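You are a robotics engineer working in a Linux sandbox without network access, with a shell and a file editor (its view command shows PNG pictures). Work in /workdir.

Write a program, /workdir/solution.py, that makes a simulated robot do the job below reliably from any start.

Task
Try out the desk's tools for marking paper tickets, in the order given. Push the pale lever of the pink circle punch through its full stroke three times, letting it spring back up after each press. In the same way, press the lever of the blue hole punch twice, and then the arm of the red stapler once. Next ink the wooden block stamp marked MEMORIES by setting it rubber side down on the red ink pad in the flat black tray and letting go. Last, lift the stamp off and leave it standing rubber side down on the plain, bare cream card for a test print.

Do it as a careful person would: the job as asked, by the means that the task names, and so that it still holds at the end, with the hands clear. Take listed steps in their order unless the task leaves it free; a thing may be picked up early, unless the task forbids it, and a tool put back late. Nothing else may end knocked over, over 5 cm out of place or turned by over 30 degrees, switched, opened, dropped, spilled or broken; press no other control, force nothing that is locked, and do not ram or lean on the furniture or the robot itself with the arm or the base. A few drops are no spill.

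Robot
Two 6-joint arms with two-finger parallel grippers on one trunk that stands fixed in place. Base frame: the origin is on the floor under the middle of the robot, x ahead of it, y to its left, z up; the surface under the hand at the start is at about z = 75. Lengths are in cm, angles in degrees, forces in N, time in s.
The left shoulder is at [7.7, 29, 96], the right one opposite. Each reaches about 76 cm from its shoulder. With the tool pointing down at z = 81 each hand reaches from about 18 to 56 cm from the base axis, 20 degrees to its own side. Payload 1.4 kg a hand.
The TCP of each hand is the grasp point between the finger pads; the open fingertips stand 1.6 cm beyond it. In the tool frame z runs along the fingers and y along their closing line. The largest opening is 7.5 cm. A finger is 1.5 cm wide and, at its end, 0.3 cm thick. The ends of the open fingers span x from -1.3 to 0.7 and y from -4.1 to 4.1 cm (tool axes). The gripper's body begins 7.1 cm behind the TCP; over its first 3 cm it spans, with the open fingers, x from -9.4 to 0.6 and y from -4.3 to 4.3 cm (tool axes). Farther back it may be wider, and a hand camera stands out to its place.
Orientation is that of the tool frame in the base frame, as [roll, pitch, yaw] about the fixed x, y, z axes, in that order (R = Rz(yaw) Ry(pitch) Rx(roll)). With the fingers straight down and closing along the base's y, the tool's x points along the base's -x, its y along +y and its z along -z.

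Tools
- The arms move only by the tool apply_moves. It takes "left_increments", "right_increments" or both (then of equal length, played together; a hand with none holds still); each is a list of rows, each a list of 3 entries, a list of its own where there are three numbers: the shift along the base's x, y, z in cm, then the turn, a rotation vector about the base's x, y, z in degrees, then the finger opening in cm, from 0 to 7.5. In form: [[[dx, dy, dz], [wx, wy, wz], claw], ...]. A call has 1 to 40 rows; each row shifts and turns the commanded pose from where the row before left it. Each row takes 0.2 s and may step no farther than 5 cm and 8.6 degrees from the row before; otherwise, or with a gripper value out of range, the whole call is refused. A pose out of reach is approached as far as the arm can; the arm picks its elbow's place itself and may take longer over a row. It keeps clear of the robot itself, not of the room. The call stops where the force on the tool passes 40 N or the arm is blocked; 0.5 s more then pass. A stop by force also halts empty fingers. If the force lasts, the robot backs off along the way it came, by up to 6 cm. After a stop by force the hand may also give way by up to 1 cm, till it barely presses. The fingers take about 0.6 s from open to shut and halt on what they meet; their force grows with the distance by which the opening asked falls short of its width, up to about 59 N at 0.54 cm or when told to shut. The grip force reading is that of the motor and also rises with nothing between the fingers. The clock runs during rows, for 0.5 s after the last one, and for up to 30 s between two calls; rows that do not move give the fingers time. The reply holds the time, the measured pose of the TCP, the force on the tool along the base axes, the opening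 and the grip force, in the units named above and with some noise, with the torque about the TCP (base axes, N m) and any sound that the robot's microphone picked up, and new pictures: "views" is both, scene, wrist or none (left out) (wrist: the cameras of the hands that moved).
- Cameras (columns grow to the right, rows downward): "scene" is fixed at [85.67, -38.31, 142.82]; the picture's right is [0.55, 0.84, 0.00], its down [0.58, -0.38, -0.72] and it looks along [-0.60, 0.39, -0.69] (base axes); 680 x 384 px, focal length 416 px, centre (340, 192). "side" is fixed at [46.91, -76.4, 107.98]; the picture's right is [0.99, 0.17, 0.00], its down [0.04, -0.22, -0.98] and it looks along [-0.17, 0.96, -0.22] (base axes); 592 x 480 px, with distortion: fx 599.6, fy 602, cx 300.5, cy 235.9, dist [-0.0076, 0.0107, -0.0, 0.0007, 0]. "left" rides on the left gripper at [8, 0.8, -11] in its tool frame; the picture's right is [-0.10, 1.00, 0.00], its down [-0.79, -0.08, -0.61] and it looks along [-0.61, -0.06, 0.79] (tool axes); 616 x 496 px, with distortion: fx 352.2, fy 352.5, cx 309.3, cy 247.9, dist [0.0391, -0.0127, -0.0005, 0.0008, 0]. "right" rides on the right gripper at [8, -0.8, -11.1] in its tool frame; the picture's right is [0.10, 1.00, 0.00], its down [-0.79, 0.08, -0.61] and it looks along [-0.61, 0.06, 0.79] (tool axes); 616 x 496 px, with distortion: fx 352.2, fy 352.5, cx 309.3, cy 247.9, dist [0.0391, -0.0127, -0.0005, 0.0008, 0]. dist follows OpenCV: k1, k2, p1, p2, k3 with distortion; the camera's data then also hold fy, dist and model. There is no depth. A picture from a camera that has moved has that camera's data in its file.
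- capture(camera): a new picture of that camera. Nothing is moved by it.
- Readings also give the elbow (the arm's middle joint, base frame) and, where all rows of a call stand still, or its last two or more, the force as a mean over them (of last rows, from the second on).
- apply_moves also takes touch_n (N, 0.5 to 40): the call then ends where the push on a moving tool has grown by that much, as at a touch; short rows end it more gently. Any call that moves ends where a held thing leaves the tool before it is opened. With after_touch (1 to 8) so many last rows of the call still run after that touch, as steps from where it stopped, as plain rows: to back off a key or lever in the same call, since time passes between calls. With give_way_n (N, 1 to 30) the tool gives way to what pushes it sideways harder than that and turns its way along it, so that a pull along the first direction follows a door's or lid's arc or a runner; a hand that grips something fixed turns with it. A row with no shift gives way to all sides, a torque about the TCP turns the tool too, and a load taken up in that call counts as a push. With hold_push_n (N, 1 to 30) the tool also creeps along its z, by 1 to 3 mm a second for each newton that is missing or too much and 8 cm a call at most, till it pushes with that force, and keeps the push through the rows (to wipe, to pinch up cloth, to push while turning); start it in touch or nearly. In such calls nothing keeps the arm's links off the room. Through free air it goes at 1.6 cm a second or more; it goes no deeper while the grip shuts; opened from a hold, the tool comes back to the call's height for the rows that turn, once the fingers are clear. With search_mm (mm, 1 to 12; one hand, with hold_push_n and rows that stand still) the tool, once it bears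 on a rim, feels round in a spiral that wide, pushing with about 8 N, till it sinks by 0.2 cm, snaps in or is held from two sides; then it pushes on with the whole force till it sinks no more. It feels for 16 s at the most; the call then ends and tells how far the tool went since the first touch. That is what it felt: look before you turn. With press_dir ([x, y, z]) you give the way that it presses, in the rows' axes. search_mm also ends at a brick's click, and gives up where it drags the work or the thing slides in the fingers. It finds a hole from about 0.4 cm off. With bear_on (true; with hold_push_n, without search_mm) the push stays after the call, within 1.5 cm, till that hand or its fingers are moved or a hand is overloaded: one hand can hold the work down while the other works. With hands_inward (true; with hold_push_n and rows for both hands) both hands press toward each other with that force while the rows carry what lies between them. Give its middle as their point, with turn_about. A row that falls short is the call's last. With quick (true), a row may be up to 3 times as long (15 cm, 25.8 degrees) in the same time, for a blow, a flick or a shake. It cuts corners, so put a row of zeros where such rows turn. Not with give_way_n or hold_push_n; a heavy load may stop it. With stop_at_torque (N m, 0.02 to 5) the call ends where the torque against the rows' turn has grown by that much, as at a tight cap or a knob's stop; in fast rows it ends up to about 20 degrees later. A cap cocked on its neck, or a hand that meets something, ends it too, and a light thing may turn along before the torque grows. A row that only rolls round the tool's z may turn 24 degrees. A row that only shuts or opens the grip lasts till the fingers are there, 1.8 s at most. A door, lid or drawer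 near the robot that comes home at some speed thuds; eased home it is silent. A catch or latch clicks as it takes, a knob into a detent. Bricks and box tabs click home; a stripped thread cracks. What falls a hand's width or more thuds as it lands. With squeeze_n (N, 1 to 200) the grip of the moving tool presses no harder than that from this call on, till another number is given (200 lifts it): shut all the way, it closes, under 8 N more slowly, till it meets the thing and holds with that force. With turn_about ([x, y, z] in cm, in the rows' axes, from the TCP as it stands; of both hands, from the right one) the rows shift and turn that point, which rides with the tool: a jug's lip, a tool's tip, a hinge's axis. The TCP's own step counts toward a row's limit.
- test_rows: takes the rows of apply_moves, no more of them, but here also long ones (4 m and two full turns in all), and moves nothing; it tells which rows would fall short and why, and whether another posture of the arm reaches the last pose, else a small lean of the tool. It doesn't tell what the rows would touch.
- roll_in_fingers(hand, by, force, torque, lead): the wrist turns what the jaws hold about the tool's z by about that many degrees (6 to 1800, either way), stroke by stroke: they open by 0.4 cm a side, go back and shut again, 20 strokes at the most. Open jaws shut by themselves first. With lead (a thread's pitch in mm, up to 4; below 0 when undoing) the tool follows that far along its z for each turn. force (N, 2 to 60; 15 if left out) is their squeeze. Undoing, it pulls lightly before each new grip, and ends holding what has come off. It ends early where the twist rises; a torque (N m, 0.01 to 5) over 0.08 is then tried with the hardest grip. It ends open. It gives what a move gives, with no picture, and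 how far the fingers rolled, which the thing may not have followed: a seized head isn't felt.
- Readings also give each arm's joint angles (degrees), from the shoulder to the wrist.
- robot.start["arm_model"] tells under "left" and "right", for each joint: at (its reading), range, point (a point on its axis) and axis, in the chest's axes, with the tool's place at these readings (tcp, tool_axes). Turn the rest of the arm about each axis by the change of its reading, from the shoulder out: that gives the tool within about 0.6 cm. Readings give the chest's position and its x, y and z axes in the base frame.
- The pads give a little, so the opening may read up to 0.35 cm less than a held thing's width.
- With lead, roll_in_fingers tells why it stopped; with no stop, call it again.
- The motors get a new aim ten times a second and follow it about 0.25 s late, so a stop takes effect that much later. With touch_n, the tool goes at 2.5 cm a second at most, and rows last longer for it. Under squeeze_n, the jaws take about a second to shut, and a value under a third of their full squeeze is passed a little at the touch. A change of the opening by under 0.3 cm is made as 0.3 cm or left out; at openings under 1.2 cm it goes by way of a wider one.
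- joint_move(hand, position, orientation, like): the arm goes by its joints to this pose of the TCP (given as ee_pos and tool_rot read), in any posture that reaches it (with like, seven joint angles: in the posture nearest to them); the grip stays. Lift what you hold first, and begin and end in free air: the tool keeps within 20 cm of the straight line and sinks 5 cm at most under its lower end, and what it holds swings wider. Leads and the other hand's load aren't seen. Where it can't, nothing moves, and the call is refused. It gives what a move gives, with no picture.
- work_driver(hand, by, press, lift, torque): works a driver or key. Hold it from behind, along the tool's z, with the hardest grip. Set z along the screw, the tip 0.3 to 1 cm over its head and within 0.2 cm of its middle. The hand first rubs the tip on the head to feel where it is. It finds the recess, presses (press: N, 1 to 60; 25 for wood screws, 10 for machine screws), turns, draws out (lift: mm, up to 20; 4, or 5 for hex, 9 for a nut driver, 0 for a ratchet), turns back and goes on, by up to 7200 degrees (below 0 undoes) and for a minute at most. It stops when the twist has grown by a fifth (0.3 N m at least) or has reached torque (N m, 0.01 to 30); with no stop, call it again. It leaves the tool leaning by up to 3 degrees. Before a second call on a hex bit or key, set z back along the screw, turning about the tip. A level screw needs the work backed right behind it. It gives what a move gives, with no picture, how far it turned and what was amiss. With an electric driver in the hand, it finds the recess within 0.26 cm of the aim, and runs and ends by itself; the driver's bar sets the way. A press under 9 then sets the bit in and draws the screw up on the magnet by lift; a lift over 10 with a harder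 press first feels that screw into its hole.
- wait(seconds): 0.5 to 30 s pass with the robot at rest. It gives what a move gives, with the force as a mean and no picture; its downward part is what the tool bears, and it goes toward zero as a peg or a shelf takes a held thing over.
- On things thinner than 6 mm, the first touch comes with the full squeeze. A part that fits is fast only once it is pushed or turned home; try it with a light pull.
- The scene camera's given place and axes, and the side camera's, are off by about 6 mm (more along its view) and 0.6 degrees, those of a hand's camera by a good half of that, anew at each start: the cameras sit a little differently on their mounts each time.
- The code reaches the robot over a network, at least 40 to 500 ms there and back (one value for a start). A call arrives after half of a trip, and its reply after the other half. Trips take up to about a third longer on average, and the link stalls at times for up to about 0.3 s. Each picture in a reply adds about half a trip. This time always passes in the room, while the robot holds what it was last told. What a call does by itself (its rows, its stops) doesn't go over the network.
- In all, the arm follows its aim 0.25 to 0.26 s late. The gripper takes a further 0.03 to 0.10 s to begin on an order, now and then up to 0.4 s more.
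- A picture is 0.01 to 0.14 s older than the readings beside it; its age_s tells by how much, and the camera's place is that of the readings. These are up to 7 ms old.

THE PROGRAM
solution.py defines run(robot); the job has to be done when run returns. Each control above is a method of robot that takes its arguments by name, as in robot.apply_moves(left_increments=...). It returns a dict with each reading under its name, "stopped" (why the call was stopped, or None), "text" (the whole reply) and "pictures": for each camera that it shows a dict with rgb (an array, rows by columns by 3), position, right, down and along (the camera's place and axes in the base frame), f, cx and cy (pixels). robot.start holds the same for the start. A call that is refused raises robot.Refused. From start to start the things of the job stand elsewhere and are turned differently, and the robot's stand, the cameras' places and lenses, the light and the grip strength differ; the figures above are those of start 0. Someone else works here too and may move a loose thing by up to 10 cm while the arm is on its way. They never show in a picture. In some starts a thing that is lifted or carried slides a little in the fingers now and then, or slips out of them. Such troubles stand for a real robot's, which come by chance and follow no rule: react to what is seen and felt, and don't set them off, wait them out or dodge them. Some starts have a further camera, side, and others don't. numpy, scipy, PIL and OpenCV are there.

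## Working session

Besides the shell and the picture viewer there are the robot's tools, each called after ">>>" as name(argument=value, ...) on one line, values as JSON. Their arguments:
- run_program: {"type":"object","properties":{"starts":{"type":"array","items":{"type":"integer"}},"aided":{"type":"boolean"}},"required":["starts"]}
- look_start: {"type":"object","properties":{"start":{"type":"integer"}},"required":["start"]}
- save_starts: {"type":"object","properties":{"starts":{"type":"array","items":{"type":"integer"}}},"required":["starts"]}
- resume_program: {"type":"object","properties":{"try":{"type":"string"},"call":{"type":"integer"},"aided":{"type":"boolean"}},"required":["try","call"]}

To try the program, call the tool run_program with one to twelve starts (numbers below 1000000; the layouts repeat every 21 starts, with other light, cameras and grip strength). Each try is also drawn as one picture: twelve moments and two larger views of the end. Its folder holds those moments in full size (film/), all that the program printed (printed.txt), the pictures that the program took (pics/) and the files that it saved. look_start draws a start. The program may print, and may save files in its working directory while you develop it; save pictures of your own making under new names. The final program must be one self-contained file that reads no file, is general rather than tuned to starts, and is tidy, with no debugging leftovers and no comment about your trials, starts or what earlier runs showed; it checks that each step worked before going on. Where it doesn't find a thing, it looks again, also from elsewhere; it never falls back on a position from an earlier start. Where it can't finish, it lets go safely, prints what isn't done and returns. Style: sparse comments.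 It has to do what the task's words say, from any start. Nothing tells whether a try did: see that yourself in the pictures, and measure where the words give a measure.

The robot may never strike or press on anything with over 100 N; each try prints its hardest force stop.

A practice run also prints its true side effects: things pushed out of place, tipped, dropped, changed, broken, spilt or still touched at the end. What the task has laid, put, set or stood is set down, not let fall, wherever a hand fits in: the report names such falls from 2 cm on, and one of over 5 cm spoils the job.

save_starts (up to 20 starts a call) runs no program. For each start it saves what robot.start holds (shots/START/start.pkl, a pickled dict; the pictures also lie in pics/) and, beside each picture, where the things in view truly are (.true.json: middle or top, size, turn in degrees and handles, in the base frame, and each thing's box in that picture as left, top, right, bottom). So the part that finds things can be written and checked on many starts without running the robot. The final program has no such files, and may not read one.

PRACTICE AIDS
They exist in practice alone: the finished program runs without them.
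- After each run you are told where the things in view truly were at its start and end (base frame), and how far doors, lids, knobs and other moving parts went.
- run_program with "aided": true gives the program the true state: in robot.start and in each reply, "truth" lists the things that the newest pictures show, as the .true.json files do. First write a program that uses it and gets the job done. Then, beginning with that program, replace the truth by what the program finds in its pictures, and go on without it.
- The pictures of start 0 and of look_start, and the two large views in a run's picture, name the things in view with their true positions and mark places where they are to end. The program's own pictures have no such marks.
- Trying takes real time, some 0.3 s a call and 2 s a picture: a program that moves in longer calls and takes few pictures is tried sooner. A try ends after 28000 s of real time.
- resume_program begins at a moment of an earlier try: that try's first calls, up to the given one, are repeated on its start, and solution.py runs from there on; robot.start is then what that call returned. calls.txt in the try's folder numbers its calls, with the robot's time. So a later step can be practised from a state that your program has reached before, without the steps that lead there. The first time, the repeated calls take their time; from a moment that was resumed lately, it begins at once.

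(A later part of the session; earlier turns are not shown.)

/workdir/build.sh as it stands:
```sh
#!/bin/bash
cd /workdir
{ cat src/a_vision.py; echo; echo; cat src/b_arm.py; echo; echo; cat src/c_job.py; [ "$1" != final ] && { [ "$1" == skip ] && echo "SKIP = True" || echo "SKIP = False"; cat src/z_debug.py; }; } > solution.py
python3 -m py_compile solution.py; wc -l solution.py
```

View /workdir/view/f.png

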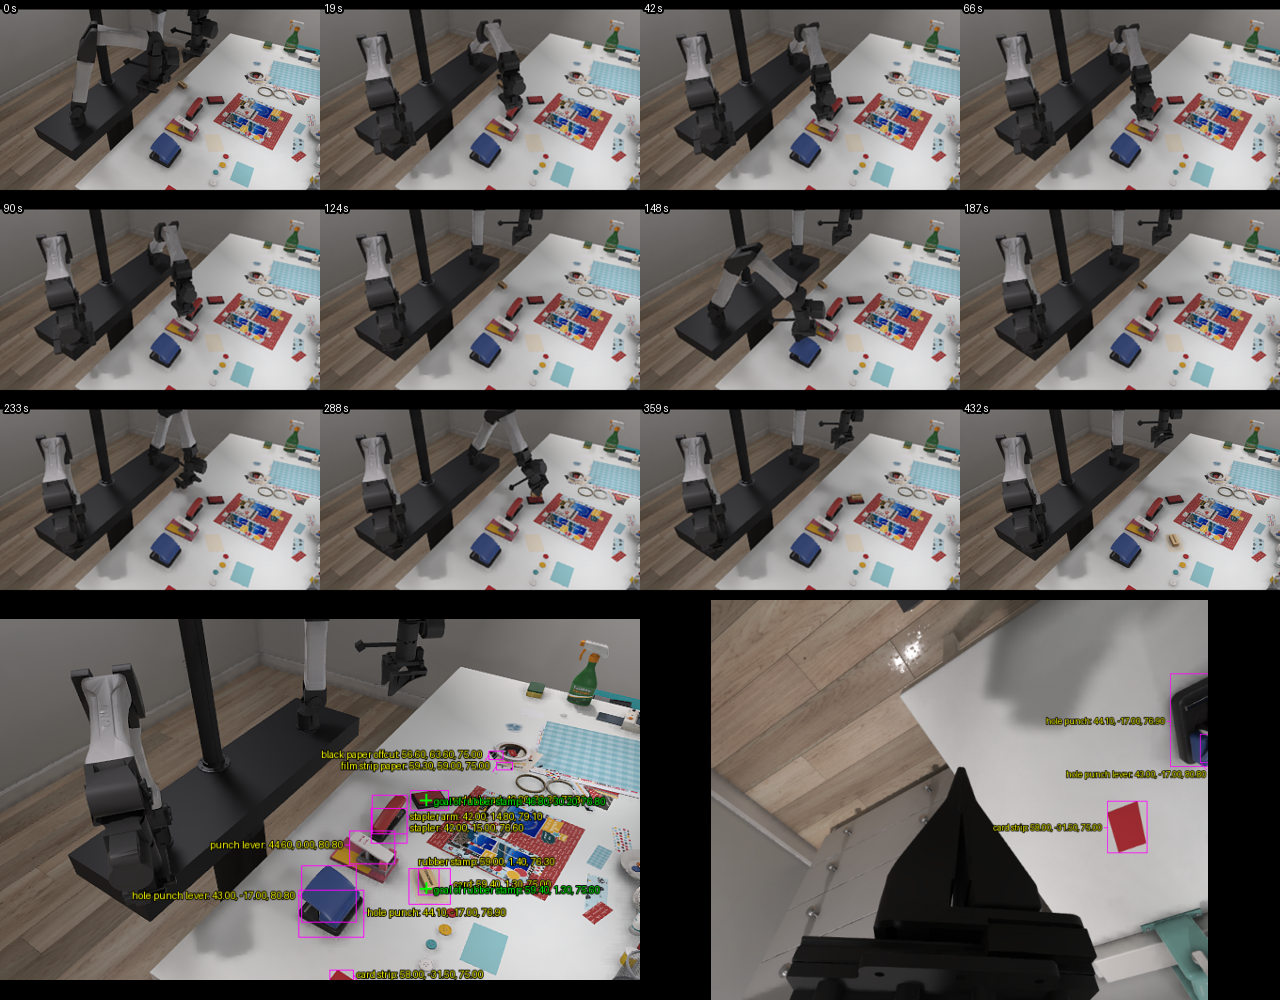

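>>> run_program(starts=[4201,4203,4205,4207,4209,4211,4213,4215,4217,4219,4220])

```text
start 4201: the program ran to its end; ended at 325 s after 189 calls; force stops 0; side effects: none; picture: runs/030_start4201/film.png
truly, at the start (base frame, cm): punch lever middle [39.5, -5.0, 80.8], turned to -14.0 degrees (shut -14.0, open 0.0); hole punch lever middle [38.0, -22.0, 80.8], turned to -0.0 degrees (shut 0.0, open 16.0); stapler arm middle [37.0, 9.9, 79.1], turned to -0.0 degrees (shut 0.0, open 9.0); rubber stamp middle [22.4, 29.9, 76.2], turned -115.0 degrees; red ink pad middle [40.2, 25.1, 75.8], turned 158.0 degrees; card middle [53.6, -3.1, 75.0], turned 145.0 degrees; stapler middle [37.0, 10.0, 76.6], turned -90.0 degrees; hole punch middle [39.0, -22.0, 76.9], turned -90.0 degrees; card strip middle [53.0, -36.5, 75.0], turned -93.0 degrees; punch ram middle [39.0, -5.0, 78.8], slid to 1.22 (shut -0.1, open 1.4); circle punch middle [37.8, -5.0, 77.5], turned -90.0 degrees; card strip middle [36.2, -7.0, 76.2], turned -90.0 degrees; self-adhesive button middle [57.1, 27.5, 75.4], turned -70.0 degrees; short piece of twine middle [59.1, 28.7, 75.3]; heart sticker middle [60.3, 25.0, 75.2], turned -90.0 degrees; long piece of twine middle [62.8, 16.9, 75.5]
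truly, at the end (base frame, cm): punch lever middle [39.6, -5.0, 80.8], turned to -14.0 degrees (shut -14.0, open 0.0); hole punch lever middle [38.0, -22.0, 80.8], turned to -0.0 degrees (shut 0.0, open 16.0); stapler arm middle [37.0, 9.8, 79.1], turned to -0.0 degrees (shut 0.0, open 9.0); rubber stamp middle [54.0, -3.3, 76.3], turned -35.0 degrees; red ink pad middle [40.2, 25.0, 75.8], turned 158.0 degrees; card middle [53.7, -3.2, 75.0], turned 145.0 degrees; hole punch middle [39.1, -22.0, 76.9], turned -90.0 degrees; card strip middle [53.0, -36.5, 75.0], turned -93.0 degrees; black paper offcut middle [51.6, 58.6, 75.0], its own corners [[47.5, 59.2, 75.0], [50.8, 55.1, 75.0], [55.4, 57.5, 75.0], [52.6, 62.7, 75.0]], 100% lying open; film strip paper middle [54.3, 54.0, 75.0], its own corners [[51.6, 54.8, 75.0], [52.7, 51.6, 75.0], [57.0, 53.1, 75.0], [56.0, 56.3, 75.0]], 100% lying open; paper camera middle [54.3, 56.2, 75.2], its own corners [[52.5, 58.4, 75.2], [51.4, 55.8, 75.2], [56.1, 53.9, 75.2], [57.2, 56.5, 75.3]], 100% lying open; white tape roll middle [54.5, 61.8, 75.7], turned -90.0 degrees; starry paper card middle [53.8, 62.6, 75.1], its own corners [[51.7, 66.1, 75.1], [51.3, 58.6, 75.1], [56.0, 59.1, 75.2], [56.2, 66.6, 75.2]], 100% lying open; paper ticket middle [54.5, 61.9, 75.2], its own corners [[52.6, 62.7, 75.2], [54.6, 59.7, 75.2], [56.4, 61.0, 75.3], [54.4, 64.0, 75.2]], 100% lying open; round paper tag middle [57.7, 57.9, 75.3], its own corners [[55.8, 59.8, 75.2], [55.8, 55.8, 75.3], [59.7, 56.0, 75.4], [59.7, 60.1, 75.3]], 100% lying open; sheet of clear wrapping film middle [56.7, 60.5, 75.1], its own corners [[51.8, 68.3, 75.0], [49.9, 54.4, 75.0], [61.6, 52.5, 75.2], [63.4, 67.0, 75.3]], 100% lying open
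truly, parts that move: punch lever turns from -14 (shut) to 0 (open) degrees: -14 at the start, -14 to 0 on the way, -14 at the end; hole punch lever turns from 0 (shut) to 16 (open) degrees: -0 at the start, -0 to 16 on the way, -0 at the end; stapler arm turns from 0 (shut) to 9 (open) degrees: -0 at the start, -0 to 9 on the way, -0 at the end; punch ram slides from -1 (shut) to 14 (open) mm: 12.2 at the start, -0 to 12.2 on the way, 12.2 at the end

start 4203: the program ran to its end; ended at 407 s after 228 calls; force stops 0; side effects: none; picture: runs/030_start4203/film.png
truly, at the start (base frame, cm): punch lever middle [49.5, -5.0, 80.8], turned to -14.0 degrees (shut -14.0, open 0.0); hole punch lever middle [48.0, -22.0, 80.8], turned to -0.0 degrees (shut 0.0, open 16.0); stapler arm middle [47.0, 9.9, 79.1], turned to -0.0 degrees (shut 0.0, open 9.0); rubber stamp middle [38.4, 16.5, 76.2], turned -28.0 degrees; red ink pad middle [49.6, 29.5, 75.8], turned -51.0 degrees; card middle [62.5, -4.0, 75.0], turned 80.0 degrees; stapler middle [47.0, 10.0, 76.6], turned -90.0 degrees; punch ram middle [49.0, -5.0, 78.8], slid to 1.22 (shut -0.1, open 1.4); card strip middle [46.2, -7.0, 76.2], turned -90.0 degrees; circle punch middle [47.9, -5.0, 77.5], turned -90.0 degrees; hole punch middle [49.0, -22.0, 76.9], turned -90.0 degrees; card strip middle [63.0, -36.5, 75.0], turned -93.0 degrees
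truly, at the end (base frame, cm): punch lever middle [49.7, -5.0, 80.8], turned to -14.0 degrees (shut -14.0, open 0.0); hole punch lever middle [48.0, -22.0, 80.8], turned to -0.0 degrees (shut 0.0, open 16.0); stapler arm middle [47.0, 9.8, 79.1], turned to -0.0 degrees (shut 0.0, open 9.0); rubber stamp middle [62.6, -2.9, 76.3], turned -56.0 degrees; red ink pad middle [49.9, 29.4, 75.8], turned -51.0 degrees; card middle [62.9, -4.3, 75.0], turned 79.0 degrees; hole punch middle [49.1, -22.0, 76.9], turned -90.0 degrees
truly, parts that move: punch lever turns from -14 (shut) to 0 (open) degrees: -14 at the start, -14 to 0 on the way, -14 at the end; hole punch lever turns from 0 (shut) to 16 (open) degrees: -0 at the start, -0 to 16 on the way, -0 at the end; stapler arm turns from 0 (shut) to 9 (open) degrees: -0 at the start, -0 to 9 on the way, -0 at the end; punch ram slides from -1 (shut) to 14 (open) mm: 12.2 at the start, -0 to 12.2 on the way, 12.2 at the end
Trying again: the fingers missed the stamp.

start 4205: the program ran to its end; ended at 372 s after 209 calls; force stops 1, the hardest at 40 N; side effects: none; picture: runs/030_start4205/film.png
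truly, at the start (base frame, cm): punch lever middle [49.5, -5.0, 80.8], turned to -14.0 degrees (shut -14.0, open 0.0); hole punch lever middle [48.0, -22.0, 80.8], turned to -0.0 degrees (shut 0.0, open 16.0); stapler arm middle [47.0, 9.8, 79.1], turned to -0.0 degrees (shut 0.0, open 9.0); rubber stamp middle [31.3, 30.9, 76.2], turned 3.0 degrees; red ink pad middle [41.7, 29.0, 75.8], turned -122.0 degrees; card middle [62.9, -10.9, 75.0], turned 113.0 degrees; stapler middle [47.0, 10.0, 76.6], turned -90.0 degrees; hole punch middle [49.0, -22.0, 76.9], turned -90.0 degrees; punch ram middle [49.0, -5.0, 78.8], slid to 1.22 (shut -0.1, open 1.4); card strip middle [46.2, -7.0, 76.2], turned -90.0 degrees; circle punch middle [47.8, -5.0, 77.5], turned -90.0 degrees; card strip middle [63.0, -36.5, 75.0], turned -93.0 degrees
truly, at the end (base frame, cm): punch lever middle [49.6, -5.0, 80.8], turned to -14.0 degrees (shut -14.0, open 0.0); hole punch lever middle [48.0, -22.0, 80.8], turned to -0.0 degrees (shut 0.0, open 16.0); stapler arm middle [47.0, 9.8, 79.1], turned to -0.0 degrees (shut 0.0, open 9.0); rubber stamp middle [63.5, -11.7, 76.3], turned 69.0 degrees; red ink pad middle [41.7, 28.9, 75.8], turned -121.0 degrees; card middle [63.1, -10.7, 75.0], turned 113.0 degrees; hole punch middle [49.1, -22.0, 76.9], turned -90.0 degrees
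truly, parts that move: punch lever turns from -14 (shut) to 0 (open) degrees: -14 at the start, -14 to 0 on the way, -14 at the end; hole punch lever turns from 0 (shut) to 16 (open) degrees: -0 at the start, -0 to 16 on the way, -0 at the end; stapler arm turns from 0 (shut) to 9 (open) degrees: -0 at the start, -0 to 9 on the way, -0 at the end; punch ram slides from -1 (shut) to 14 (open) mm: 12.2 at the start, -0 to 12.2 on the way, 12.2 at the end
Trying again: the stamp has been moved.

start 4207: the program ran to its end; ended at 543 s after 324 calls; force stops 0; side effects: none; picture: runs/030_start4207/film.png
truly, at the start (base frame, cm): punch lever middle [39.5, -5.0, 80.8], turned to -14.0 degrees (shut -14.0, open 0.0); hole punch lever middle [38.0, -22.0, 80.8], turned to -0.0 degrees (shut 0.0, open 16.0); stapler arm middle [37.0, 9.9, 79.1], turned to -0.0 degrees (shut 0.0, open 9.0); rubber stamp middle [25.3, 17.0, 76.2], turned -167.0 degrees; red ink pad middle [40.5, 27.8, 75.8], turned 56.0 degrees; card middle [52.9, -11.8, 75.0], turned -51.0 degrees; stapler middle [37.0, 10.0, 76.6], turned -90.0 degrees; hole punch middle [39.0, -22.0, 76.9], turned -90.0 degrees; card strip middle [53.0, -36.5, 75.0], turned -93.0 degrees; punch ram middle [39.0, -5.0, 78.8], slid to 1.22 (shut -0.1, open 1.4); circle punch middle [37.9, -5.0, 77.5], turned -90.0 degrees; card strip middle [36.2, -7.0, 76.2], turned -90.0 degrees; self-adhesive button middle [57.1, 27.5, 75.4], turned -70.0 degrees; short piece of twine middle [59.1, 28.7, 75.3]; heart sticker middle [60.3, 25.0, 75.2], turned -90.0 degrees; long piece of twine middle [62.8, 17.0, 75.5]
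truly, at the end (base frame, cm): punch lever middle [39.6, -5.0, 80.8], turned to -14.0 degrees (shut -14.0, open 0.0); hole punch lever middle [38.0, -22.0, 80.8], turned to -0.0 degrees (shut 0.0, open 16.0); stapler arm middle [37.0, 9.8, 79.1], turned to -0.0 degrees (shut 0.0, open 9.0); rubber stamp middle [51.7, -9.4, 76.3], turned 115.0 degrees; red ink pad middle [41.6, 26.7, 75.8], turned 57.0 degrees; card middle [52.9, -12.0, 75.0], turned -50.0 degrees; hole punch middle [39.1, -22.0, 76.9], turned -90.0 degrees; card strip middle [53.0, -36.5, 75.0], turned -93.0 degrees; black paper offcut middle [51.6, 58.6, 75.0], its own corners [[47.5, 59.3, 75.0], [50.8, 55.1, 75.0], [55.4, 57.5, 75.0], [52.6, 62.7, 75.0]], 100% lying open; film strip paper middle [54.3, 54.0, 75.0], its own corners [[51.6, 54.8, 75.0], [52.7, 51.6, 75.0], [57.0, 53.1, 75.0], [56.0, 56.4, 75.0]], 100% lying open; paper camera middle [54.3, 56.2, 75.2], its own corners [[52.5, 58.4, 75.2], [51.4, 55.8, 75.2], [56.1, 54.0, 75.2], [57.2, 56.5, 75.3]], 100% lying open; white tape roll middle [54.4, 61.8, 75.7], turned -90.0 degrees; starry paper card middle [53.8, 62.6, 75.1], its own corners [[51.7, 66.1, 75.1], [51.2, 58.6, 75.1], [56.0, 59.1, 75.2], [56.2, 66.6, 75.2]], 100% lying open; paper ticket middle [54.5, 61.9, 75.2], its own corners [[52.6, 62.7, 75.2], [54.5, 59.7, 75.2], [56.4, 61.0, 75.3], [54.4, 64.0, 75.2]], 100% lying open; round paper tag middle [57.7, 57.9, 75.3], its own corners [[55.7, 59.8, 75.2], [55.7, 55.8, 75.3], [59.7, 56.0, 75.4], [59.7, 60.1, 75.3]], 100% lying open; sheet of clear wrapping film middle [56.7, 60.6, 75.1], its own corners [[51.8, 68.3, 75.0], [49.8, 54.4, 75.0], [61.6, 52.5, 75.2], [63.4, 67.0, 75.3]], 100% lying open
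truly, parts that move: punch lever turns from -14 (shut) to 0 (open) degrees: -14 at the start, -14 to 0 on the way, -14 at the end; hole punch lever turns from 0 (shut) to 16 (open) degrees: -0 at the start, -0 to 16 on the way, -0 at the end; stapler arm turns from 0 (shut) to 9 (open) degrees: -0 at the start, -0 to 9 on the way, -0 at the end; punch ram slides from -1 (shut) to 14 (open) mm: 12.2 at the start, -0 to 12.2 on the way, 12.2 at the end
Trying again: the ink pad is not where it was.
Trying again: the stamp did not come to rest where it should.
Trying again: the ink pad is not where it was.
Trying again: the card has been moved.

start 4209: the program ran to its end; ended at 340 s after 194 calls; force stops 0; side effects: none; picture: runs/030_start4209/film.png
truly, at the start (base frame, cm): punch lever middle [49.5, -10.0, 80.8], turned to -14.0 degrees (shut -14.0, open 0.0); hole punch lever middle [48.0, -27.0, 80.8], turned to -0.0 degrees (shut 0.0, open 16.0); stapler arm middle [47.0, 4.8, 79.1], turned to -0.0 degrees (shut 0.0, open 9.0); rubber stamp middle [41.9, 31.0, 76.2], turned 171.0 degrees; red ink pad middle [48.3, 23.7, 75.8], turned 7.0 degrees; card middle [63.7, -6.4, 75.0], turned -47.0 degrees; stapler middle [47.0, 5.0, 76.6], turned -90.0 degrees; hole punch middle [49.0, -27.0, 76.9], turned -90.0 degrees; punch ram middle [49.0, -10.0, 78.8], slid to 1.22 (shut -0.1, open 1.4); self-adhesive button middle [67.1, 22.5, 75.4], turned -70.0 degrees; circle punch middle [47.8, -10.0, 77.5], turned -90.0 degrees; card strip middle [46.2, -12.0, 76.2], turned -90.0 degrees; short piece of twine middle [69.1, 23.7, 75.3]; heart sticker middle [70.3, 20.0, 75.2], turned -90.0 degrees; card strip middle [63.0, -41.5,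 75.0], turned -93.0 degrees
truly, at the end (base frame, cm): punch lever middle [49.6, -10.0, 80.8], turned to -14.0 degrees (shut -14.0, open 0.0); hole punch lever middle [48.0, -27.0, 80.8], turned to -0.0 degrees (shut 0.0, open 16.0); stapler arm middle [47.0, 4.8, 79.1], turned to -0.0 degrees (shut 0.0, open 9.0); rubber stamp middle [63.6, -5.8, 76.3], turned 132.0 degrees; red ink pad middle [48.3, 23.7, 75.8], turned 7.0 degrees; card middle [63.9, -6.6, 75.0], turned -47.0 degrees; hole punch middle [49.1, -27.0, 76.9], turned -90.0 degrees; black paper offcut middle [61.6, 53.6, 75.0], its own corners [[57.5, 54.2, 75.0], [60.8, 50.1, 75.0], [65.4, 52.5, 75.0], [62.6, 57.7, 75.0]], 100% lying open
truly, parts that move: punch lever turns from -14 (shut) to 0 (open) degrees: -14 at the start, -14 to 0 on the way, -14 at the end; hole punch lever turns from 0 (shut) to 16 (open) degrees: -0 at the start, -0 to 16 on the way, -0 at the end; stapler arm turns from 0 (shut) to 9 (open) degrees: -0 at the start, -0 to 9 on the way, -0 at the end; punch ram slides from -1 (shut) to 14 (open) mm: 12.2 at the start, -0 to 12.2 on the way, 12.2 at the end

start 4211: the program ran to its end; ended at 422 s after 196 calls; force stops 1, the hardest at 40 N; side effects: none; picture: runs/030_start4211/film.png
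truly, at the start (base frame, cm): punch lever middle [39.5, -5.0, 80.8], turned to -14.0 degrees (shut -14.0, open 0.0); hole punch lever middle [38.0, -22.0, 80.8], turned to -0.0 degrees (shut 0.0, open 16.0); stapler arm middle [37.0, 9.9, 79.1], turned to -0.0 degrees (shut 0.0, open 9.0); rubber stamp middle [22.9, 19.2, 76.2], turned 146.0 degrees; red ink pad middle [39.6, 32.4, 75.8], turned -70.0 degrees; card middle [57.9, -2.1, 75.0], turned 168.0 degrees; stapler middle [37.0, 10.0, 76.6], turned -90.0 degrees; hole punch middle [39.0, -22.0, 76.9], turned -90.0 degrees; punch ram middle [39.0, -5.0, 78.8], slid to 1.22 (shut -0.1, open 1.4); self-adhesive button middle [57.1, 27.5, 75.4], turned -70.0 degrees; card strip middle [53.0, -36.5, 75.0], turned -93.0 degrees; circle punch middle [37.8, -5.0, 77.5], turned -90.0 degrees; short piece of twine middle [59.1, 28.7, 75.3]; card strip middle [36.2, -7.0, 76.2], turned -90.0 degrees; heart sticker middle [60.3, 25.0, 75.2], turned -90.0 degrees; long piece of twine middle [62.8, 16.9, 75.5]
truly, at the end (base frame, cm): punch lever middle [39.6, -5.0, 80.8], turned to -14.0 degrees (shut -14.0, open 0.0); hole punch lever middle [38.0, -22.0, 80.8], turned to -0.0 degrees (shut 0.0, open 16.0); stapler arm middle [37.0, 9.8, 79.1], turned to -0.0 degrees (shut 0.0, open 9.0); rubber stamp middle [58.0, -1.9, 76.3], turned 160.0 degrees; red ink pad middle [39.7, 32.4, 75.8], turned -70.0 degrees; card middle [58.0, -2.2, 75.0], turned 168.0 degrees; hole punch middle [39.1, -22.0, 76.9], turned -90.0 degrees; black paper offcut middle [51.6, 58.6, 75.0], its own corners [[47.5, 59.2, 75.0], [50.8, 55.1, 75.0], [55.4, 57.5, 75.0], [52.6, 62.7, 75.0]], 100% lying open; card strip middle [53.0, -36.5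, 75.0], turned -93.0 degrees; film strip paper middle [54.3, 54.0, 75.0], its own corners [[51.6, 54.8, 75.0], [52.7, 51.6, 75.0], [57.0, 53.1, 75.0], [56.0, 56.3, 75.0]], 100% lying open; paper camera middle [54.3, 56.2, 75.2], its own corners [[52.5, 58.4, 75.2], [51.4, 55.8, 75.2], [56.1, 53.9, 75.2], [57.2, 56.5, 75.3]], 100% lying open; white tape roll middle [54.5, 61.8, 75.7], turned -90.0 degrees; starry paper card middle [53.8, 62.6, 75.1], its own corners [[51.7, 66.1, 75.1], [51.3, 58.6, 75.1], [56.0, 59.1, 75.2], [56.2, 66.6, 75.2]], 100% lying open; paper ticket middle [54.5, 61.9, 75.2], its own corners [[52.6, 62.7, 75.2], [54.6, 59.7, 75.2], [56.4, 61.0, 75.3], [54.4, 64.0, 75.2]], 100% lying open; round paper tag middle [57.7, 57.9, 75.3], its own corners [[55.8, 59.8, 75.2], [55.8, 55.8, 75.3], [59.7, 56.0, 75.4], [59.7, 60.1, 75.3]], 100% lying open; sheet of clear wrapping film middle [56.7, 60.5, 75.1], its own corners [[51.8, 68.3, 75.0], [49.9, 54.4, 75.0], [61.6, 52.5, 75.2], [63.4, 67.0, 75.3]], 100% lying open
truly, parts that move: punch lever turns from -14 (shut) to 0 (open) degrees: -14 at the start, -14 to 0 on the way, -14 at the end; hole punch lever turns from 0 (shut) to 16 (open) degrees: -0 at the start, -0 to 16 on the way, -0 at the end; stapler arm turns from 0 (shut) to 9 (open) degrees: -0 at the start, -0 to 9 on the way, -0 at the end; punch ram slides from -1 (shut) to 14 (open) mm: 12.2 at the start, -0 to 12.2 on the way, 12.2 at the end
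Trying again: the stamp has been moved.

start 4213: the program ran to its end; ended at 362 s after 219 calls; force stops 0; side effects: none; picture: runs/030_start4213/film.png
truly, at the start (base frame, cm): punch lever middle [44.5, 0.0, 80.8], turned to -14.0 degrees (shut -14.0, open 0.0); hole punch lever middle [43.0, -17.0, 80.8], turned to -0.0 degrees (shut 0.0, open 16.0); stapler arm middle [42.0, 14.9, 79.1], turned to -0.0 degrees (shut 0.0, open 9.0); rubber stamp middle [24.4, 23.1, 76.2], turned -60.0 degrees; red ink pad middle [43.4, 35.0, 75.8], turned -86.0 degrees; card middle [61.0, 4.9, 75.0], turned -49.0 degrees; stapler middle [42.0, 15.0, 76.6], turned -90.0 degrees; punch ram middle [44.0, 0.0, 78.8], slid to 1.22 (shut -0.1, open 1.4); card strip middle [41.2, -2.0, 76.2], turned -90.0 degrees; circle punch middle [42.9, 0.0, 77.5], turned -90.0 degrees; hole punch middle [44.0, -17.0, 76.9], turned -90.0 degrees; self-adhesive button middle [62.1, 32.5, 75.4], turned -70.0 degrees; short piece of twine middle [64.1, 33.7, 75.3]; heart sticker middle [65.3, 30.0, 75.2], turned -90.0 degrees; long piece of twine middle [67.8, 21.9, 75.5]; scrapbook page middle [69.6, 28.0, 75.2], turned -95.0 degrees
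truly, at the end (base frame, cm): punch lever middle [44.6, 0.0, 80.8], turned to -14.0 degrees (shut -14.0, open 0.0); hole punch lever middle [43.0, -17.0, 80.8], turned to -0.0 degrees (shut 0.0, open 16.0); stapler arm middle [42.0, 14.8, 79.1], turned to -0.0 degrees (shut 0.0, open 9.0); rubber stamp middle [61.1, 4.9, 76.3], turned 140.0 degrees; red ink pad middle [42.7, 35.0, 75.8], turned -88.0 degrees; card middle [61.0, 4.8, 75.0], turned -48.0 degrees; hole punch middle [44.1, -17.0, 76.9], turned -90.0 degrees; stapler middle [42.0, 15.0, 76.6], turned -90.0 degrees; card strip middle [58.0, -31.5, 75.0], turned -93.0 degrees; black paper offcut middle [56.6, 63.6, 75.0], its own corners [[52.5, 64.2, 75.0], [55.8, 60.1, 75.0], [60.4, 62.5, 75.0], [57.6, 67.7, 75.0]], 100% lying open; film strip paper middle [59.3, 58.9, 75.0], its own corners [[56.6, 59.8, 75.0], [57.7, 56.6, 75.0], [62.0, 58.1, 75.0], [61.0, 61.3, 75.0]], 100% lying open; paper camera middle [59.3, 61.2, 75.2], its own corners [[57.5, 63.4, 75.2], [56.4, 60.8, 75.2], [61.1, 58.9, 75.2], [62.2, 61.5, 75.3]], 100% lying open
truly, parts that move: punch lever turns from -14 (shut) to 0 (open) degrees: -14 at the start, -14 to 0 on the way, -14 at the end; hole punch lever turns from 0 (shut) to 16 (open) degrees: -0 at the start, -0 to 16 on the way, -0 at the end; stapler arm turns from 0 (shut) to 9 (open) degrees: -0 at the start, -0 to 9 on the way, -0 at the end; punch ram slides from -1 (shut) to 14 (open) mm: 12.2 at the start, -0 to 12.2 on the way, 12.2 at the end
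Trying again: the stamp has slid in the fingers.

start 4215: the program ran to its end; ended at 377 s after 224 calls; force stops 1, the hardest at 40 N; side effects: none; picture: runs/030_start4215/film.png
truly, at the start (base frame, cm): punch lever middle [49.5, -10.0, 80.8], turned to -14.0 degrees (shut -14.0, open 0.0); hole punch lever middle [48.0, -27.0, 80.8], turned to -0.0 degrees (shut 0.0, open 16.0); stapler arm middle [47.0, 4.8, 79.1], turned to -0.0 degrees (shut 0.0, open 9.0); rubber stamp middle [36.4, 33.3, 76.2], turned -25.0 degrees; red ink pad middle [51.7, 25.6, 75.8], turned -75.0 degrees; card middle [62.7, -9.3, 75.0], turned 176.0 degrees; stapler middle [47.0, 5.0, 76.6], turned -90.0 degrees; hole punch middle [49.0, -27.0, 76.9], turned -90.0 degrees; punch ram middle [49.0, -10.0, 78.8], slid to 1.22 (shut -0.1, open 1.4); card strip middle [46.2, -12.0, 76.2], turned -90.0 degrees; circle punch middle [47.8, -10.0, 77.5], turned -90.0 degrees; card strip middle [63.0, -41.5, 75.0], turned -93.0 degrees; self-adhesive button middle [67.1, 22.5, 75.4], turned -70.0 degrees
truly, at the end (base frame, cm): punch lever middle [49.7, -10.0, 80.8], turned to -14.0 degrees (shut -14.0, open 0.0); hole punch lever middle [48.0, -27.0, 80.8], turned to -0.0 degrees (shut 0.0, open 16.0); stapler arm middle [47.0, 4.8, 79.1], turned to -0.0 degrees (shut 0.0, open 9.0); rubber stamp middle [63.6, -9.7, 76.3], turned -108.0 degrees; red ink pad middle [51.6, 25.5, 75.8], turned -74.0 degrees; card middle [63.1, -9.0, 75.0], turned 175.0 degrees; hole punch middle [49.1, -27.0, 76.9], turned -90.0 degrees; black paper offcut middle [61.6, 53.6, 75.0], its own corners [[57.5, 54.2, 75.0], [60.8, 50.1, 75.0], [65.4, 52.5, 75.0], [62.6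, 57.7, 75.0]], 100% lying open; card strip middle [63.0, -41.5, 75.0], turned -93.0 degrees
truly, parts that move: punch lever turns from -14 (shut) to 0 (open) degrees: -14 at the start, -14 to 0 on the way, -14 at the end; hole punch lever turns from 0 (shut) to 16 (open) degrees: -0 at the start, -0 to 16 on the way, -0 at the end; stapler arm turns from 0 (shut) to 9 (open) degrees: -0 at the start, -0 to 9 on the way, -0 at the end; punch ram slides from -1 (shut) to 14 (open) mm: 12.2 at the start, -0 to 12.2 on the way, 12.2 at the end

start 4217: the program ran to its end; ended at 412 s after 215 calls; force stops 0; side effects: none; picture: runs/030_start4217/film.png
truly, at the start (base frame, cm): punch lever middle [44.5, -10.0, 80.8], turned to -14.0 degrees (shut -14.0, open 0.0); hole punch lever middle [43.0, -27.0, 80.8], turned to -0.0 degrees (shut 0.0, open 16.0); stapler arm middle [42.0, 4.9, 79.1], turned to -0.0 degrees (shut 0.0, open 9.0); rubber stamp middle [28.8, 11.3, 76.2], turned -128.0 degrees; red ink pad middle [41.5, 28.9, 75.8], turned -82.0 degrees; card middle [58.2, -10.6, 75.0], turned -26.0 degrees; stapler middle [42.0, 5.0, 76.6], turned -90.0 degrees; punch ram middle [44.0, -10.0, 78.8], slid to 1.22 (shut -0.1, open 1.4); circle punch middle [42.8, -10.0, 77.5], turned -90.0 degrees; card strip middle [41.2, -12.0, 76.2], turned -90.0 degrees; hole punch middle [44.0, -27.0, 76.9], turned -90.0 degrees; self-adhesive button middle [62.1, 22.5, 75.4], turned -70.0 degrees; short piece of twine middle [64.1, 23.7, 75.3]; card strip middle [58.0, -41.5, 75.0], turned -93.0 degrees; heart sticker middle [65.3, 20.0, 75.2], turned -90.0 degrees; long piece of twine middle [67.8, 11.9, 75.5]
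truly, at the end (base frame, cm): punch lever middle [44.6, -10.0, 80.8], turned to -14.0 degrees (shut -14.0, open 0.0); hole punch lever middle [43.0, -27.0, 80.8], turned to -0.0 degrees (shut 0.0, open 16.0); stapler arm middle [42.0, 4.8, 79.1], turned to -0.0 degrees (shut 0.0, open 9.0); rubber stamp middle [58.7, -10.8, 76.3], turned 78.0 degrees; red ink pad middle [41.7, 28.9, 75.8], turned -82.0 degrees; card middle [58.5, -10.2, 75.0], turned -27.0 degrees; hole punch middle [44.1, -27.0, 76.9], turned -90.0 degrees; card strip middle [58.0, -41.5, 75.0], turned -93.0 degrees; black paper offcut middle [56.6, 53.6, 75.0], its own corners [[52.5, 54.2, 75.0], [55.8, 50.1, 75.0], [60.4, 52.5, 75.0], [57.6, 57.7, 75.0]], 100% lying open; film strip paper middle [59.3, 48.9, 75.0], its own corners [[56.6, 49.8, 75.0], [57.7, 46.6, 75.0], [62.0, 48.1, 75.0], [61.0, 51.3, 75.0]], 100% lying open; paper camera middle [59.3, 51.2, 75.2], its own corners [[57.5, 53.4, 75.2], [56.4, 50.8, 75.2], [61.1, 48.9, 75.2], [62.2, 51.5, 75.3]], 100% lying open; card strip middle [41.3, -12.0, 76.2], turned -90.0 degrees; starry paper card middle [58.8, 57.6, 75.1], its own corners [[56.7, 61.1, 75.1], [56.3, 53.6, 75.1], [61.0, 54.1, 75.2], [61.2, 61.6, 75.2]], 100% lying open; white tape roll middle [59.5, 56.8, 75.7], turned -90.0 degrees; paper ticket middle [59.5, 56.9, 75.2], its own corners [[57.6, 57.7, 75.2], [59.6, 54.7, 75.2], [61.4, 56.0, 75.3], [59.4, 59.0, 75.2]], 100% lying open; punch ram middle [44.1, -10.0, 78.8], slid to 1.22 (shut -0.1, open 1.4)
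truly, parts that move: punch lever turns from -14 (shut) to 0 (open) degrees: -14 at the start, -14 to 0 on the way, -14 at the end; hole punch lever turns from 0 (shut) to 16 (open) degrees: -0 at the start, -0 to 16 on the way, -0 at the end; stapler arm turns from 0 (shut) to 9 (open) degrees: -0 at the start, -0 to 9 on the way, -0 at the end; punch ram slides from -1 (shut) to 14 (open) mm: 12.2 at the start, -0 to 12.2 on the way, 12.2 at the end

start 4219: the program ran to its end; ended at 349 s after 187 calls; force stops 0; side effects: none; picture: runs/030_start4219/film.png
truly, at the start (base frame, cm): punch lever middle [44.5, -5.0, 80.8], turned to -14.0 degrees (shut -14.0, open 0.0); hole punch lever middle [43.0, -22.0, 80.8], turned to -0.0 degrees (shut 0.0, open 16.0); stapler arm middle [42.0, 9.9, 79.1], turned to -0.0 degrees (shut 0.0, open 9.0); rubber stamp middle [27.7, 20.3, 76.2], turned -122.0 degrees; red ink pad middle [41.4, 27.2, 75.8], turned 165.0 degrees; card middle [58.4, -4.9, 75.0], turned 153.0 degrees; punch ram middle [44.0, -5.0, 78.8], slid to 1.22 (shut -0.1, open 1.4); card strip middle [41.2, -7.0, 76.2], turned -90.0 degrees; circle punch middle [42.8, -5.0, 77.5], turned -90.0 degrees; hole punch middle [44.0, -22.0, 76.9], turned -90.0 degrees; stapler middle [42.0, 10.0, 76.6], turned -90.0 degrees; self-adhesive button middle [62.1, 27.5, 75.4], turned -70.0 degrees; short piece of twine middle [64.1, 28.7, 75.3]; heart sticker middle [65.3, 25.0, 75.2], turned -90.0 degrees; long piece of twine middle [67.8, 16.9, 75.5]; self-adhesive button middle [67.0, -8.5, 75.3], turned -90.0 degrees
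truly, at the end (base frame, cm): punch lever middle [44.6, -5.0, 80.8], turned to -14.0 degrees (shut -14.0, open 0.0); hole punch lever middle [43.0, -22.0, 80.8], turned to -0.0 degrees (shut 0.0, open 16.0); stapler arm middle [42.0, 9.8, 79.1], turned to -0.0 degrees (shut 0.0, open 9.0); rubber stamp middle [59.3, -5.0, 76.3], turned 116.0 degrees; red ink pad middle [41.4, 27.3, 75.8], turned 165.0 degrees; card middle [58.7, -5.1, 75.0], turned 153.0 degrees; hole punch middle [44.0, -22.0, 76.9], turned -90.0 degrees; card strip middle [58.0, -36.5, 75.0], turned -93.0 degrees; black paper offcut middle [56.6, 58.6, 75.0], its own corners [[52.5, 59.2, 75.0], [55.8, 55.1, 75.0], [60.4, 57.5, 75.0], [57.6, 62.7, 75.0]], 100% lying open; film strip paper middle [59.3, 53.9, 75.0], its own corners [[56.6, 54.8, 75.0], [57.7, 51.6, 75.0], [62.0, 53.1, 75.0], [61.0, 56.3, 75.0]], 100% lying open; paper camera middle [59.3, 56.2, 75.2], its own corners [[57.5, 58.4, 75.2], [56.4, 55.8, 75.2], [61.1, 53.9, 75.2], [62.2, 56.5, 75.3]], 100% lying open; seat ticket middle [59.2, 61.1, 75.2], its own corners [[58.0, 63.3, 75.2], [58.6, 58.6, 75.2], [60.2, 58.9, 75.2], [60.1, 63.6, 75.2]], 100% lying open
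truly, parts that move: punch lever turns from -14 (shut) to 0 (open) degrees: -14 at the start, -14 to 0 on the way, -14 at the end; hole punch lever turns from 0 (shut) to 16 (open) degrees: -0 at the start, -0 to 16 on the way, -0 at the end; stapler arm turns from 0 (shut) to 9 (open) degrees: -0 at the start, -0 to 9 on the way, -0 at the end; punch ram slides from -1 (shut) to 14 (open) mm: 12.2 at the start, -0 to 12.2 on the way, 12.2 at the end

start 4220: the program ran to its end; ended at 400 s after 219 calls; force stops 0; side effects: none; picture: runs/030_start4220/film.png
truly, at the start (base frame, cm): punch lever middle [49.5, -5.0, 80.8], turned to -14.0 degrees (shut -14.0, open 0.0); hole punch lever middle [48.0, -22.0, 80.8], turned to -0.0 degrees (shut 0.0, open 16.0); stapler arm middle [47.0, 9.8, 79.1], turned to -0.0 degrees (shut 0.0, open 9.0); rubber stamp middle [41.4, 18.8, 76.2], turned 69.0 degrees; red ink pad middle [45.5, 37.6, 75.8], turned 20.0 degrees; card middle [68.9, -2.0, 75.0], turned -4.0 degrees; stapler middle [47.0, 10.0, 76.6], turned -90.0 degrees; punch ram middle [49.0, -5.0, 78.8], slid to 1.22 (shut -0.1, open 1.4); hole punch middle [49.0, -22.0, 76.9], turned -90.0 degrees; card strip middle [46.2, -7.0, 76.2], turned -90.0 degrees; circle punch middle [47.8, -5.0, 77.5], turned -90.0 degrees; card strip middle [63.0, -36.5, 75.0], turned -93.0 degrees
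truly, at the end (base frame, cm): punch lever middle [49.7, -5.0, 80.8], turned to -14.0 degrees (shut -14.0, open 0.0); hole punch lever middle [48.0, -22.0, 80.8], turned to -0.0 degrees (shut 0.0, open 16.0); stapler arm middle [47.0, 9.8, 79.1], turned to -0.0 degrees (shut 0.0, open 9.0); rubber stamp middle [67.5, -1.1, 76.3], turned -27.0 degrees; red ink pad middle [45.5, 37.5, 75.8], turned 20.0 degrees; card middle [69.1, -2.1, 75.0], turned -4.0 degrees; hole punch middle [49.1, -22.0, 76.9], turned -90.0 degrees
truly, parts that move: punch lever turns from -14 (shut) to 0 (open) degrees: -14 at the start, -14 to 0 on the way, -14 at the end; hole punch lever turns from 0 (shut) to 16 (open) degrees: -0 at the start, -0 to 16 on the way, -0 at the end; stapler arm turns from 0 (shut) to 9 (open) degrees: -0 at the start, -0 to 9 on the way, -0 at the end; punch ram slides from -1 (shut) to 14 (open) mm: 12.2 at the start, -0 to 12.2 on the way, 12.2 at the end
Trying again: the stamp has been moved.
Trying again: no hand can take the stamp to the ink pad.
```

```bash
cd /workdir && ls runs/030_start4207/pics/*.png | xargs -n1 basename | tr '\n' ' '; cat dev/mont.py; python3 dev/mont.py 6 250 $(ls runs/030_start4207/pics/*.png | tail -n +14)
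```

```text
000_left.png 000_right.png 000_scene.png 000_side.png 001_scene.png 011_right.png 015_right.png 036_right.png 057_right.png 077_right.png 082_right.png 098_right.png 119_left.png 122_left.png 139_left.png 143_left.png 151_left.png 155_left.png 160_left.png 163_left.png 165_left.png 182_left.png 184_scene.png 185_side.png 188_left.png 191_left.png 195_left.png 199_left.png 204_right.png 207_right.png 210_right.png 215_right.png 221_left.png 225_left.png 228_left.png 236_left.png 239_left.png 242_left.png 244_left.png 264_left.png 268_left.png 269_scene.png 270_side.png 274_right.png 277_right.png 281_right.png 285_right.png 290_left.png 293_left.png 295_left.png 299_left.png 303_left.png 306_left.png 318_left.png 321_left.png 326_left.png 332_left.png 335_left.png 338_left.png 342_left.png 347_left.png 349_left.png 365_left.png import sys,cv2,numpy as np
def mont(files,out,cols=3,w=460,crop=None,gamma=1):
    ims=[]
    for f in files:
        i=cv2.imread(f) if isinstance(f,str) else f
        if crop: i=i[crop[1]:crop[3],crop[0]:crop[2]]
        i=cv2.resize(i,(w,int(w*i.shape[0]/i.shape[1])),interpolation=cv2.INTER_AREA if w<i.shape[1] else cv2.INTER_CUBIC)
        if gamma!=1: i=(255*(i/255.)**gamma).astype(np.uint8)
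        if isinstance(f,str): cv2.putText(i,f.split('/')[-1][:-4],(3,14),0,.45,(0,255,255),1)
        ims.append(i)
    h=max(i.shape[0] for i in ims)
    ims=[np.pad(i,((0,h-i.shape[0]),(0,0),(0,0))) for i in ims]
    while len(ims)%cols: ims.append(ims[0]*0)
    cv2.imwrite(out,np.vstack([np.hstack(ims[k:k+cols]) for k in range(0,len(ims),cols)]))
if __name__=='__main__':
    mont(sys.argv[3:],'/workdir/view/m.png',int(sys.argv[1]),int(sys.argv[2]))
```

View /workdir/view/m.png

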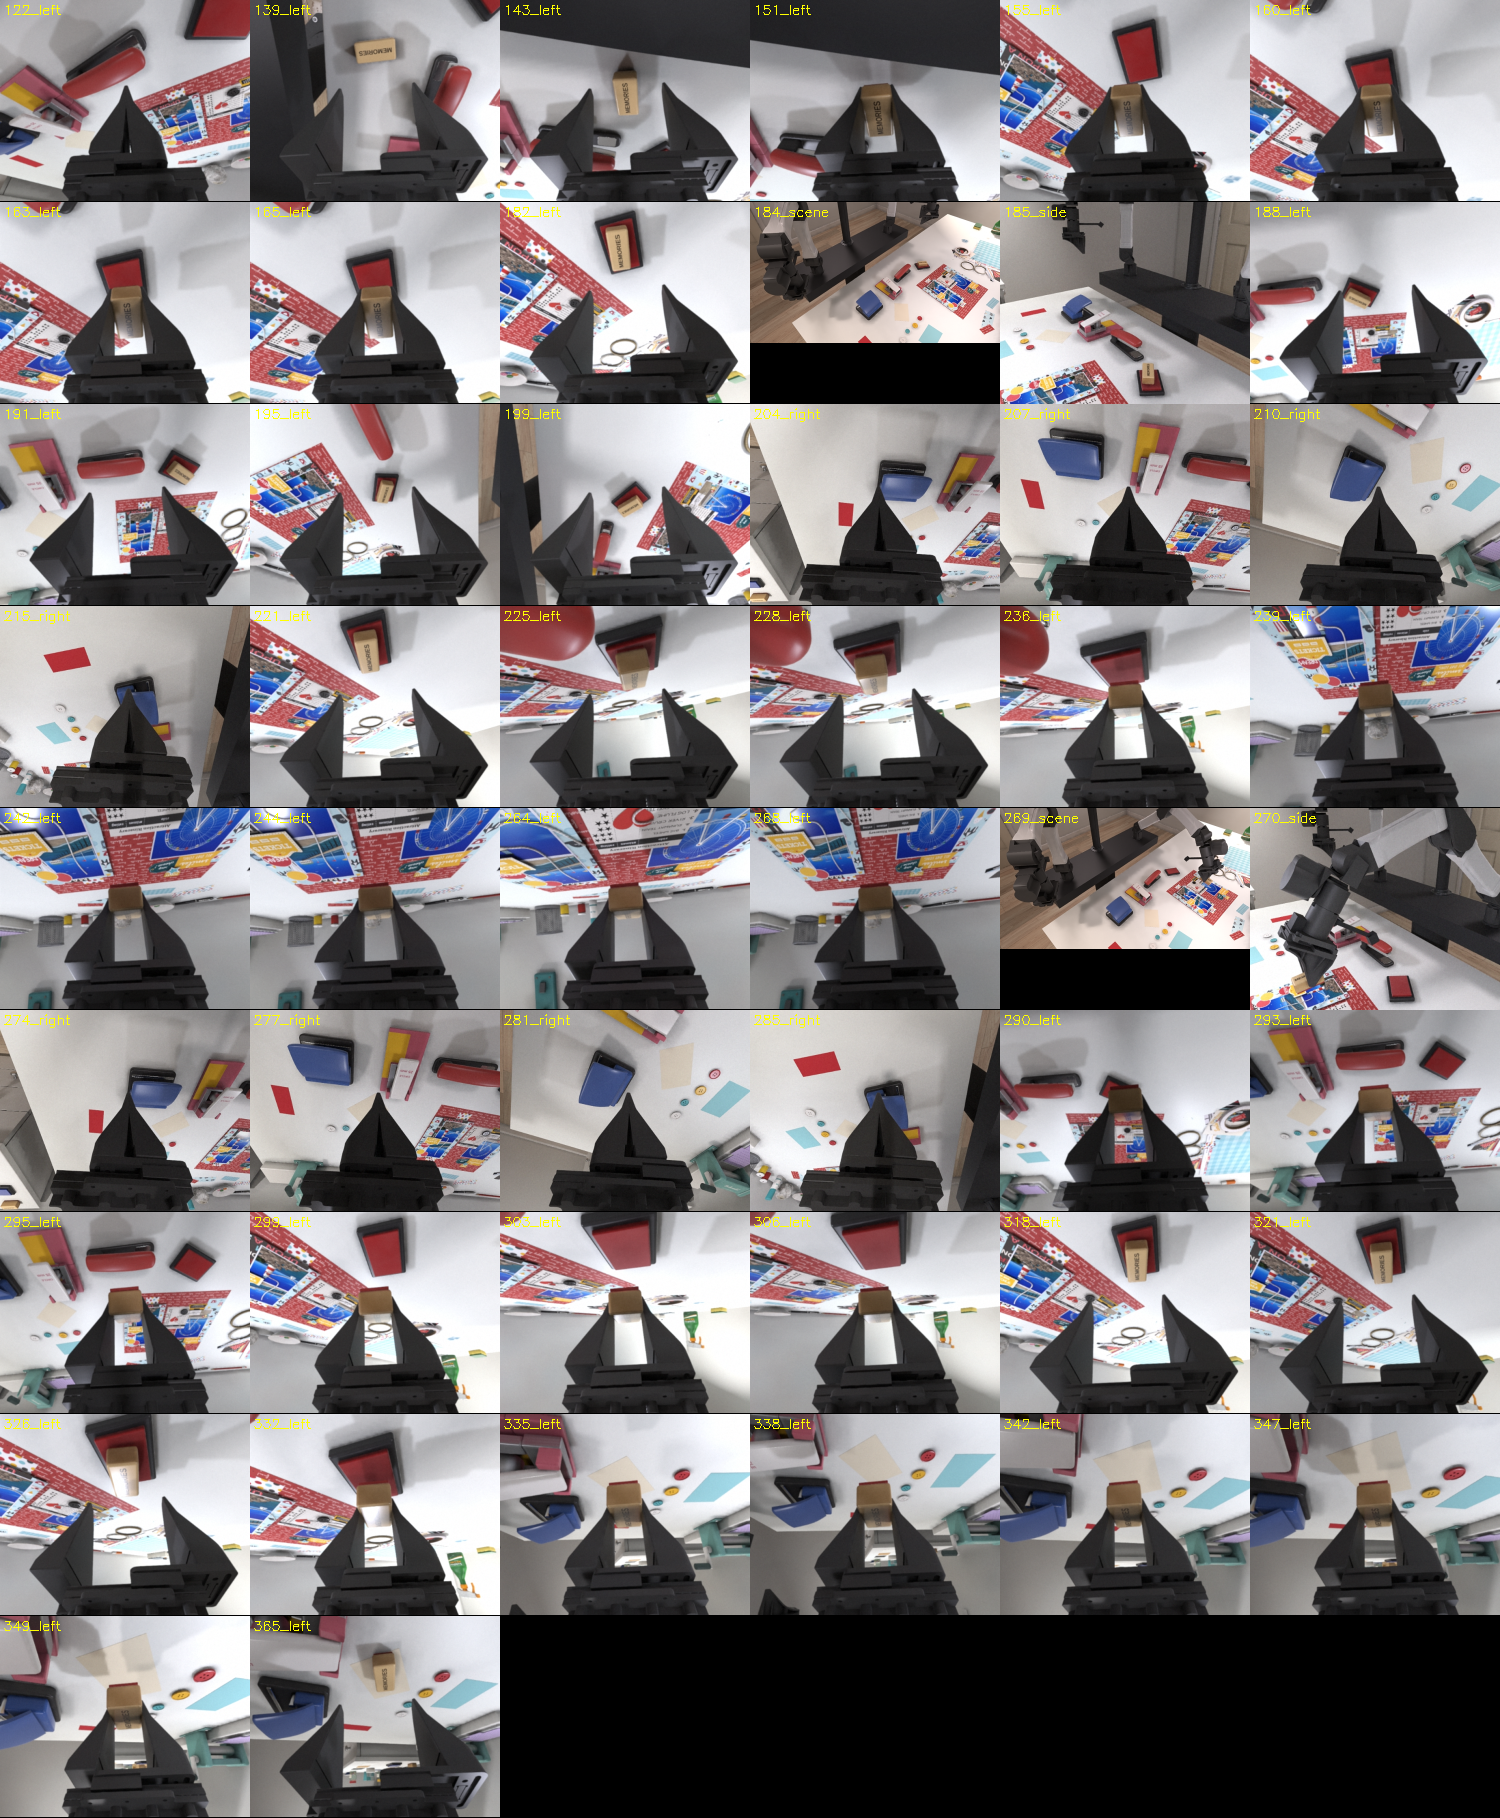

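```bash
cd /workdir && cp solution.py dev/final_030.py && ./build.sh && python3 dev/mont.py 3 500 runs/030_start4207/pics/{143,151,165,182,349,365}_left.png
```

```text
1439 solution.py
```

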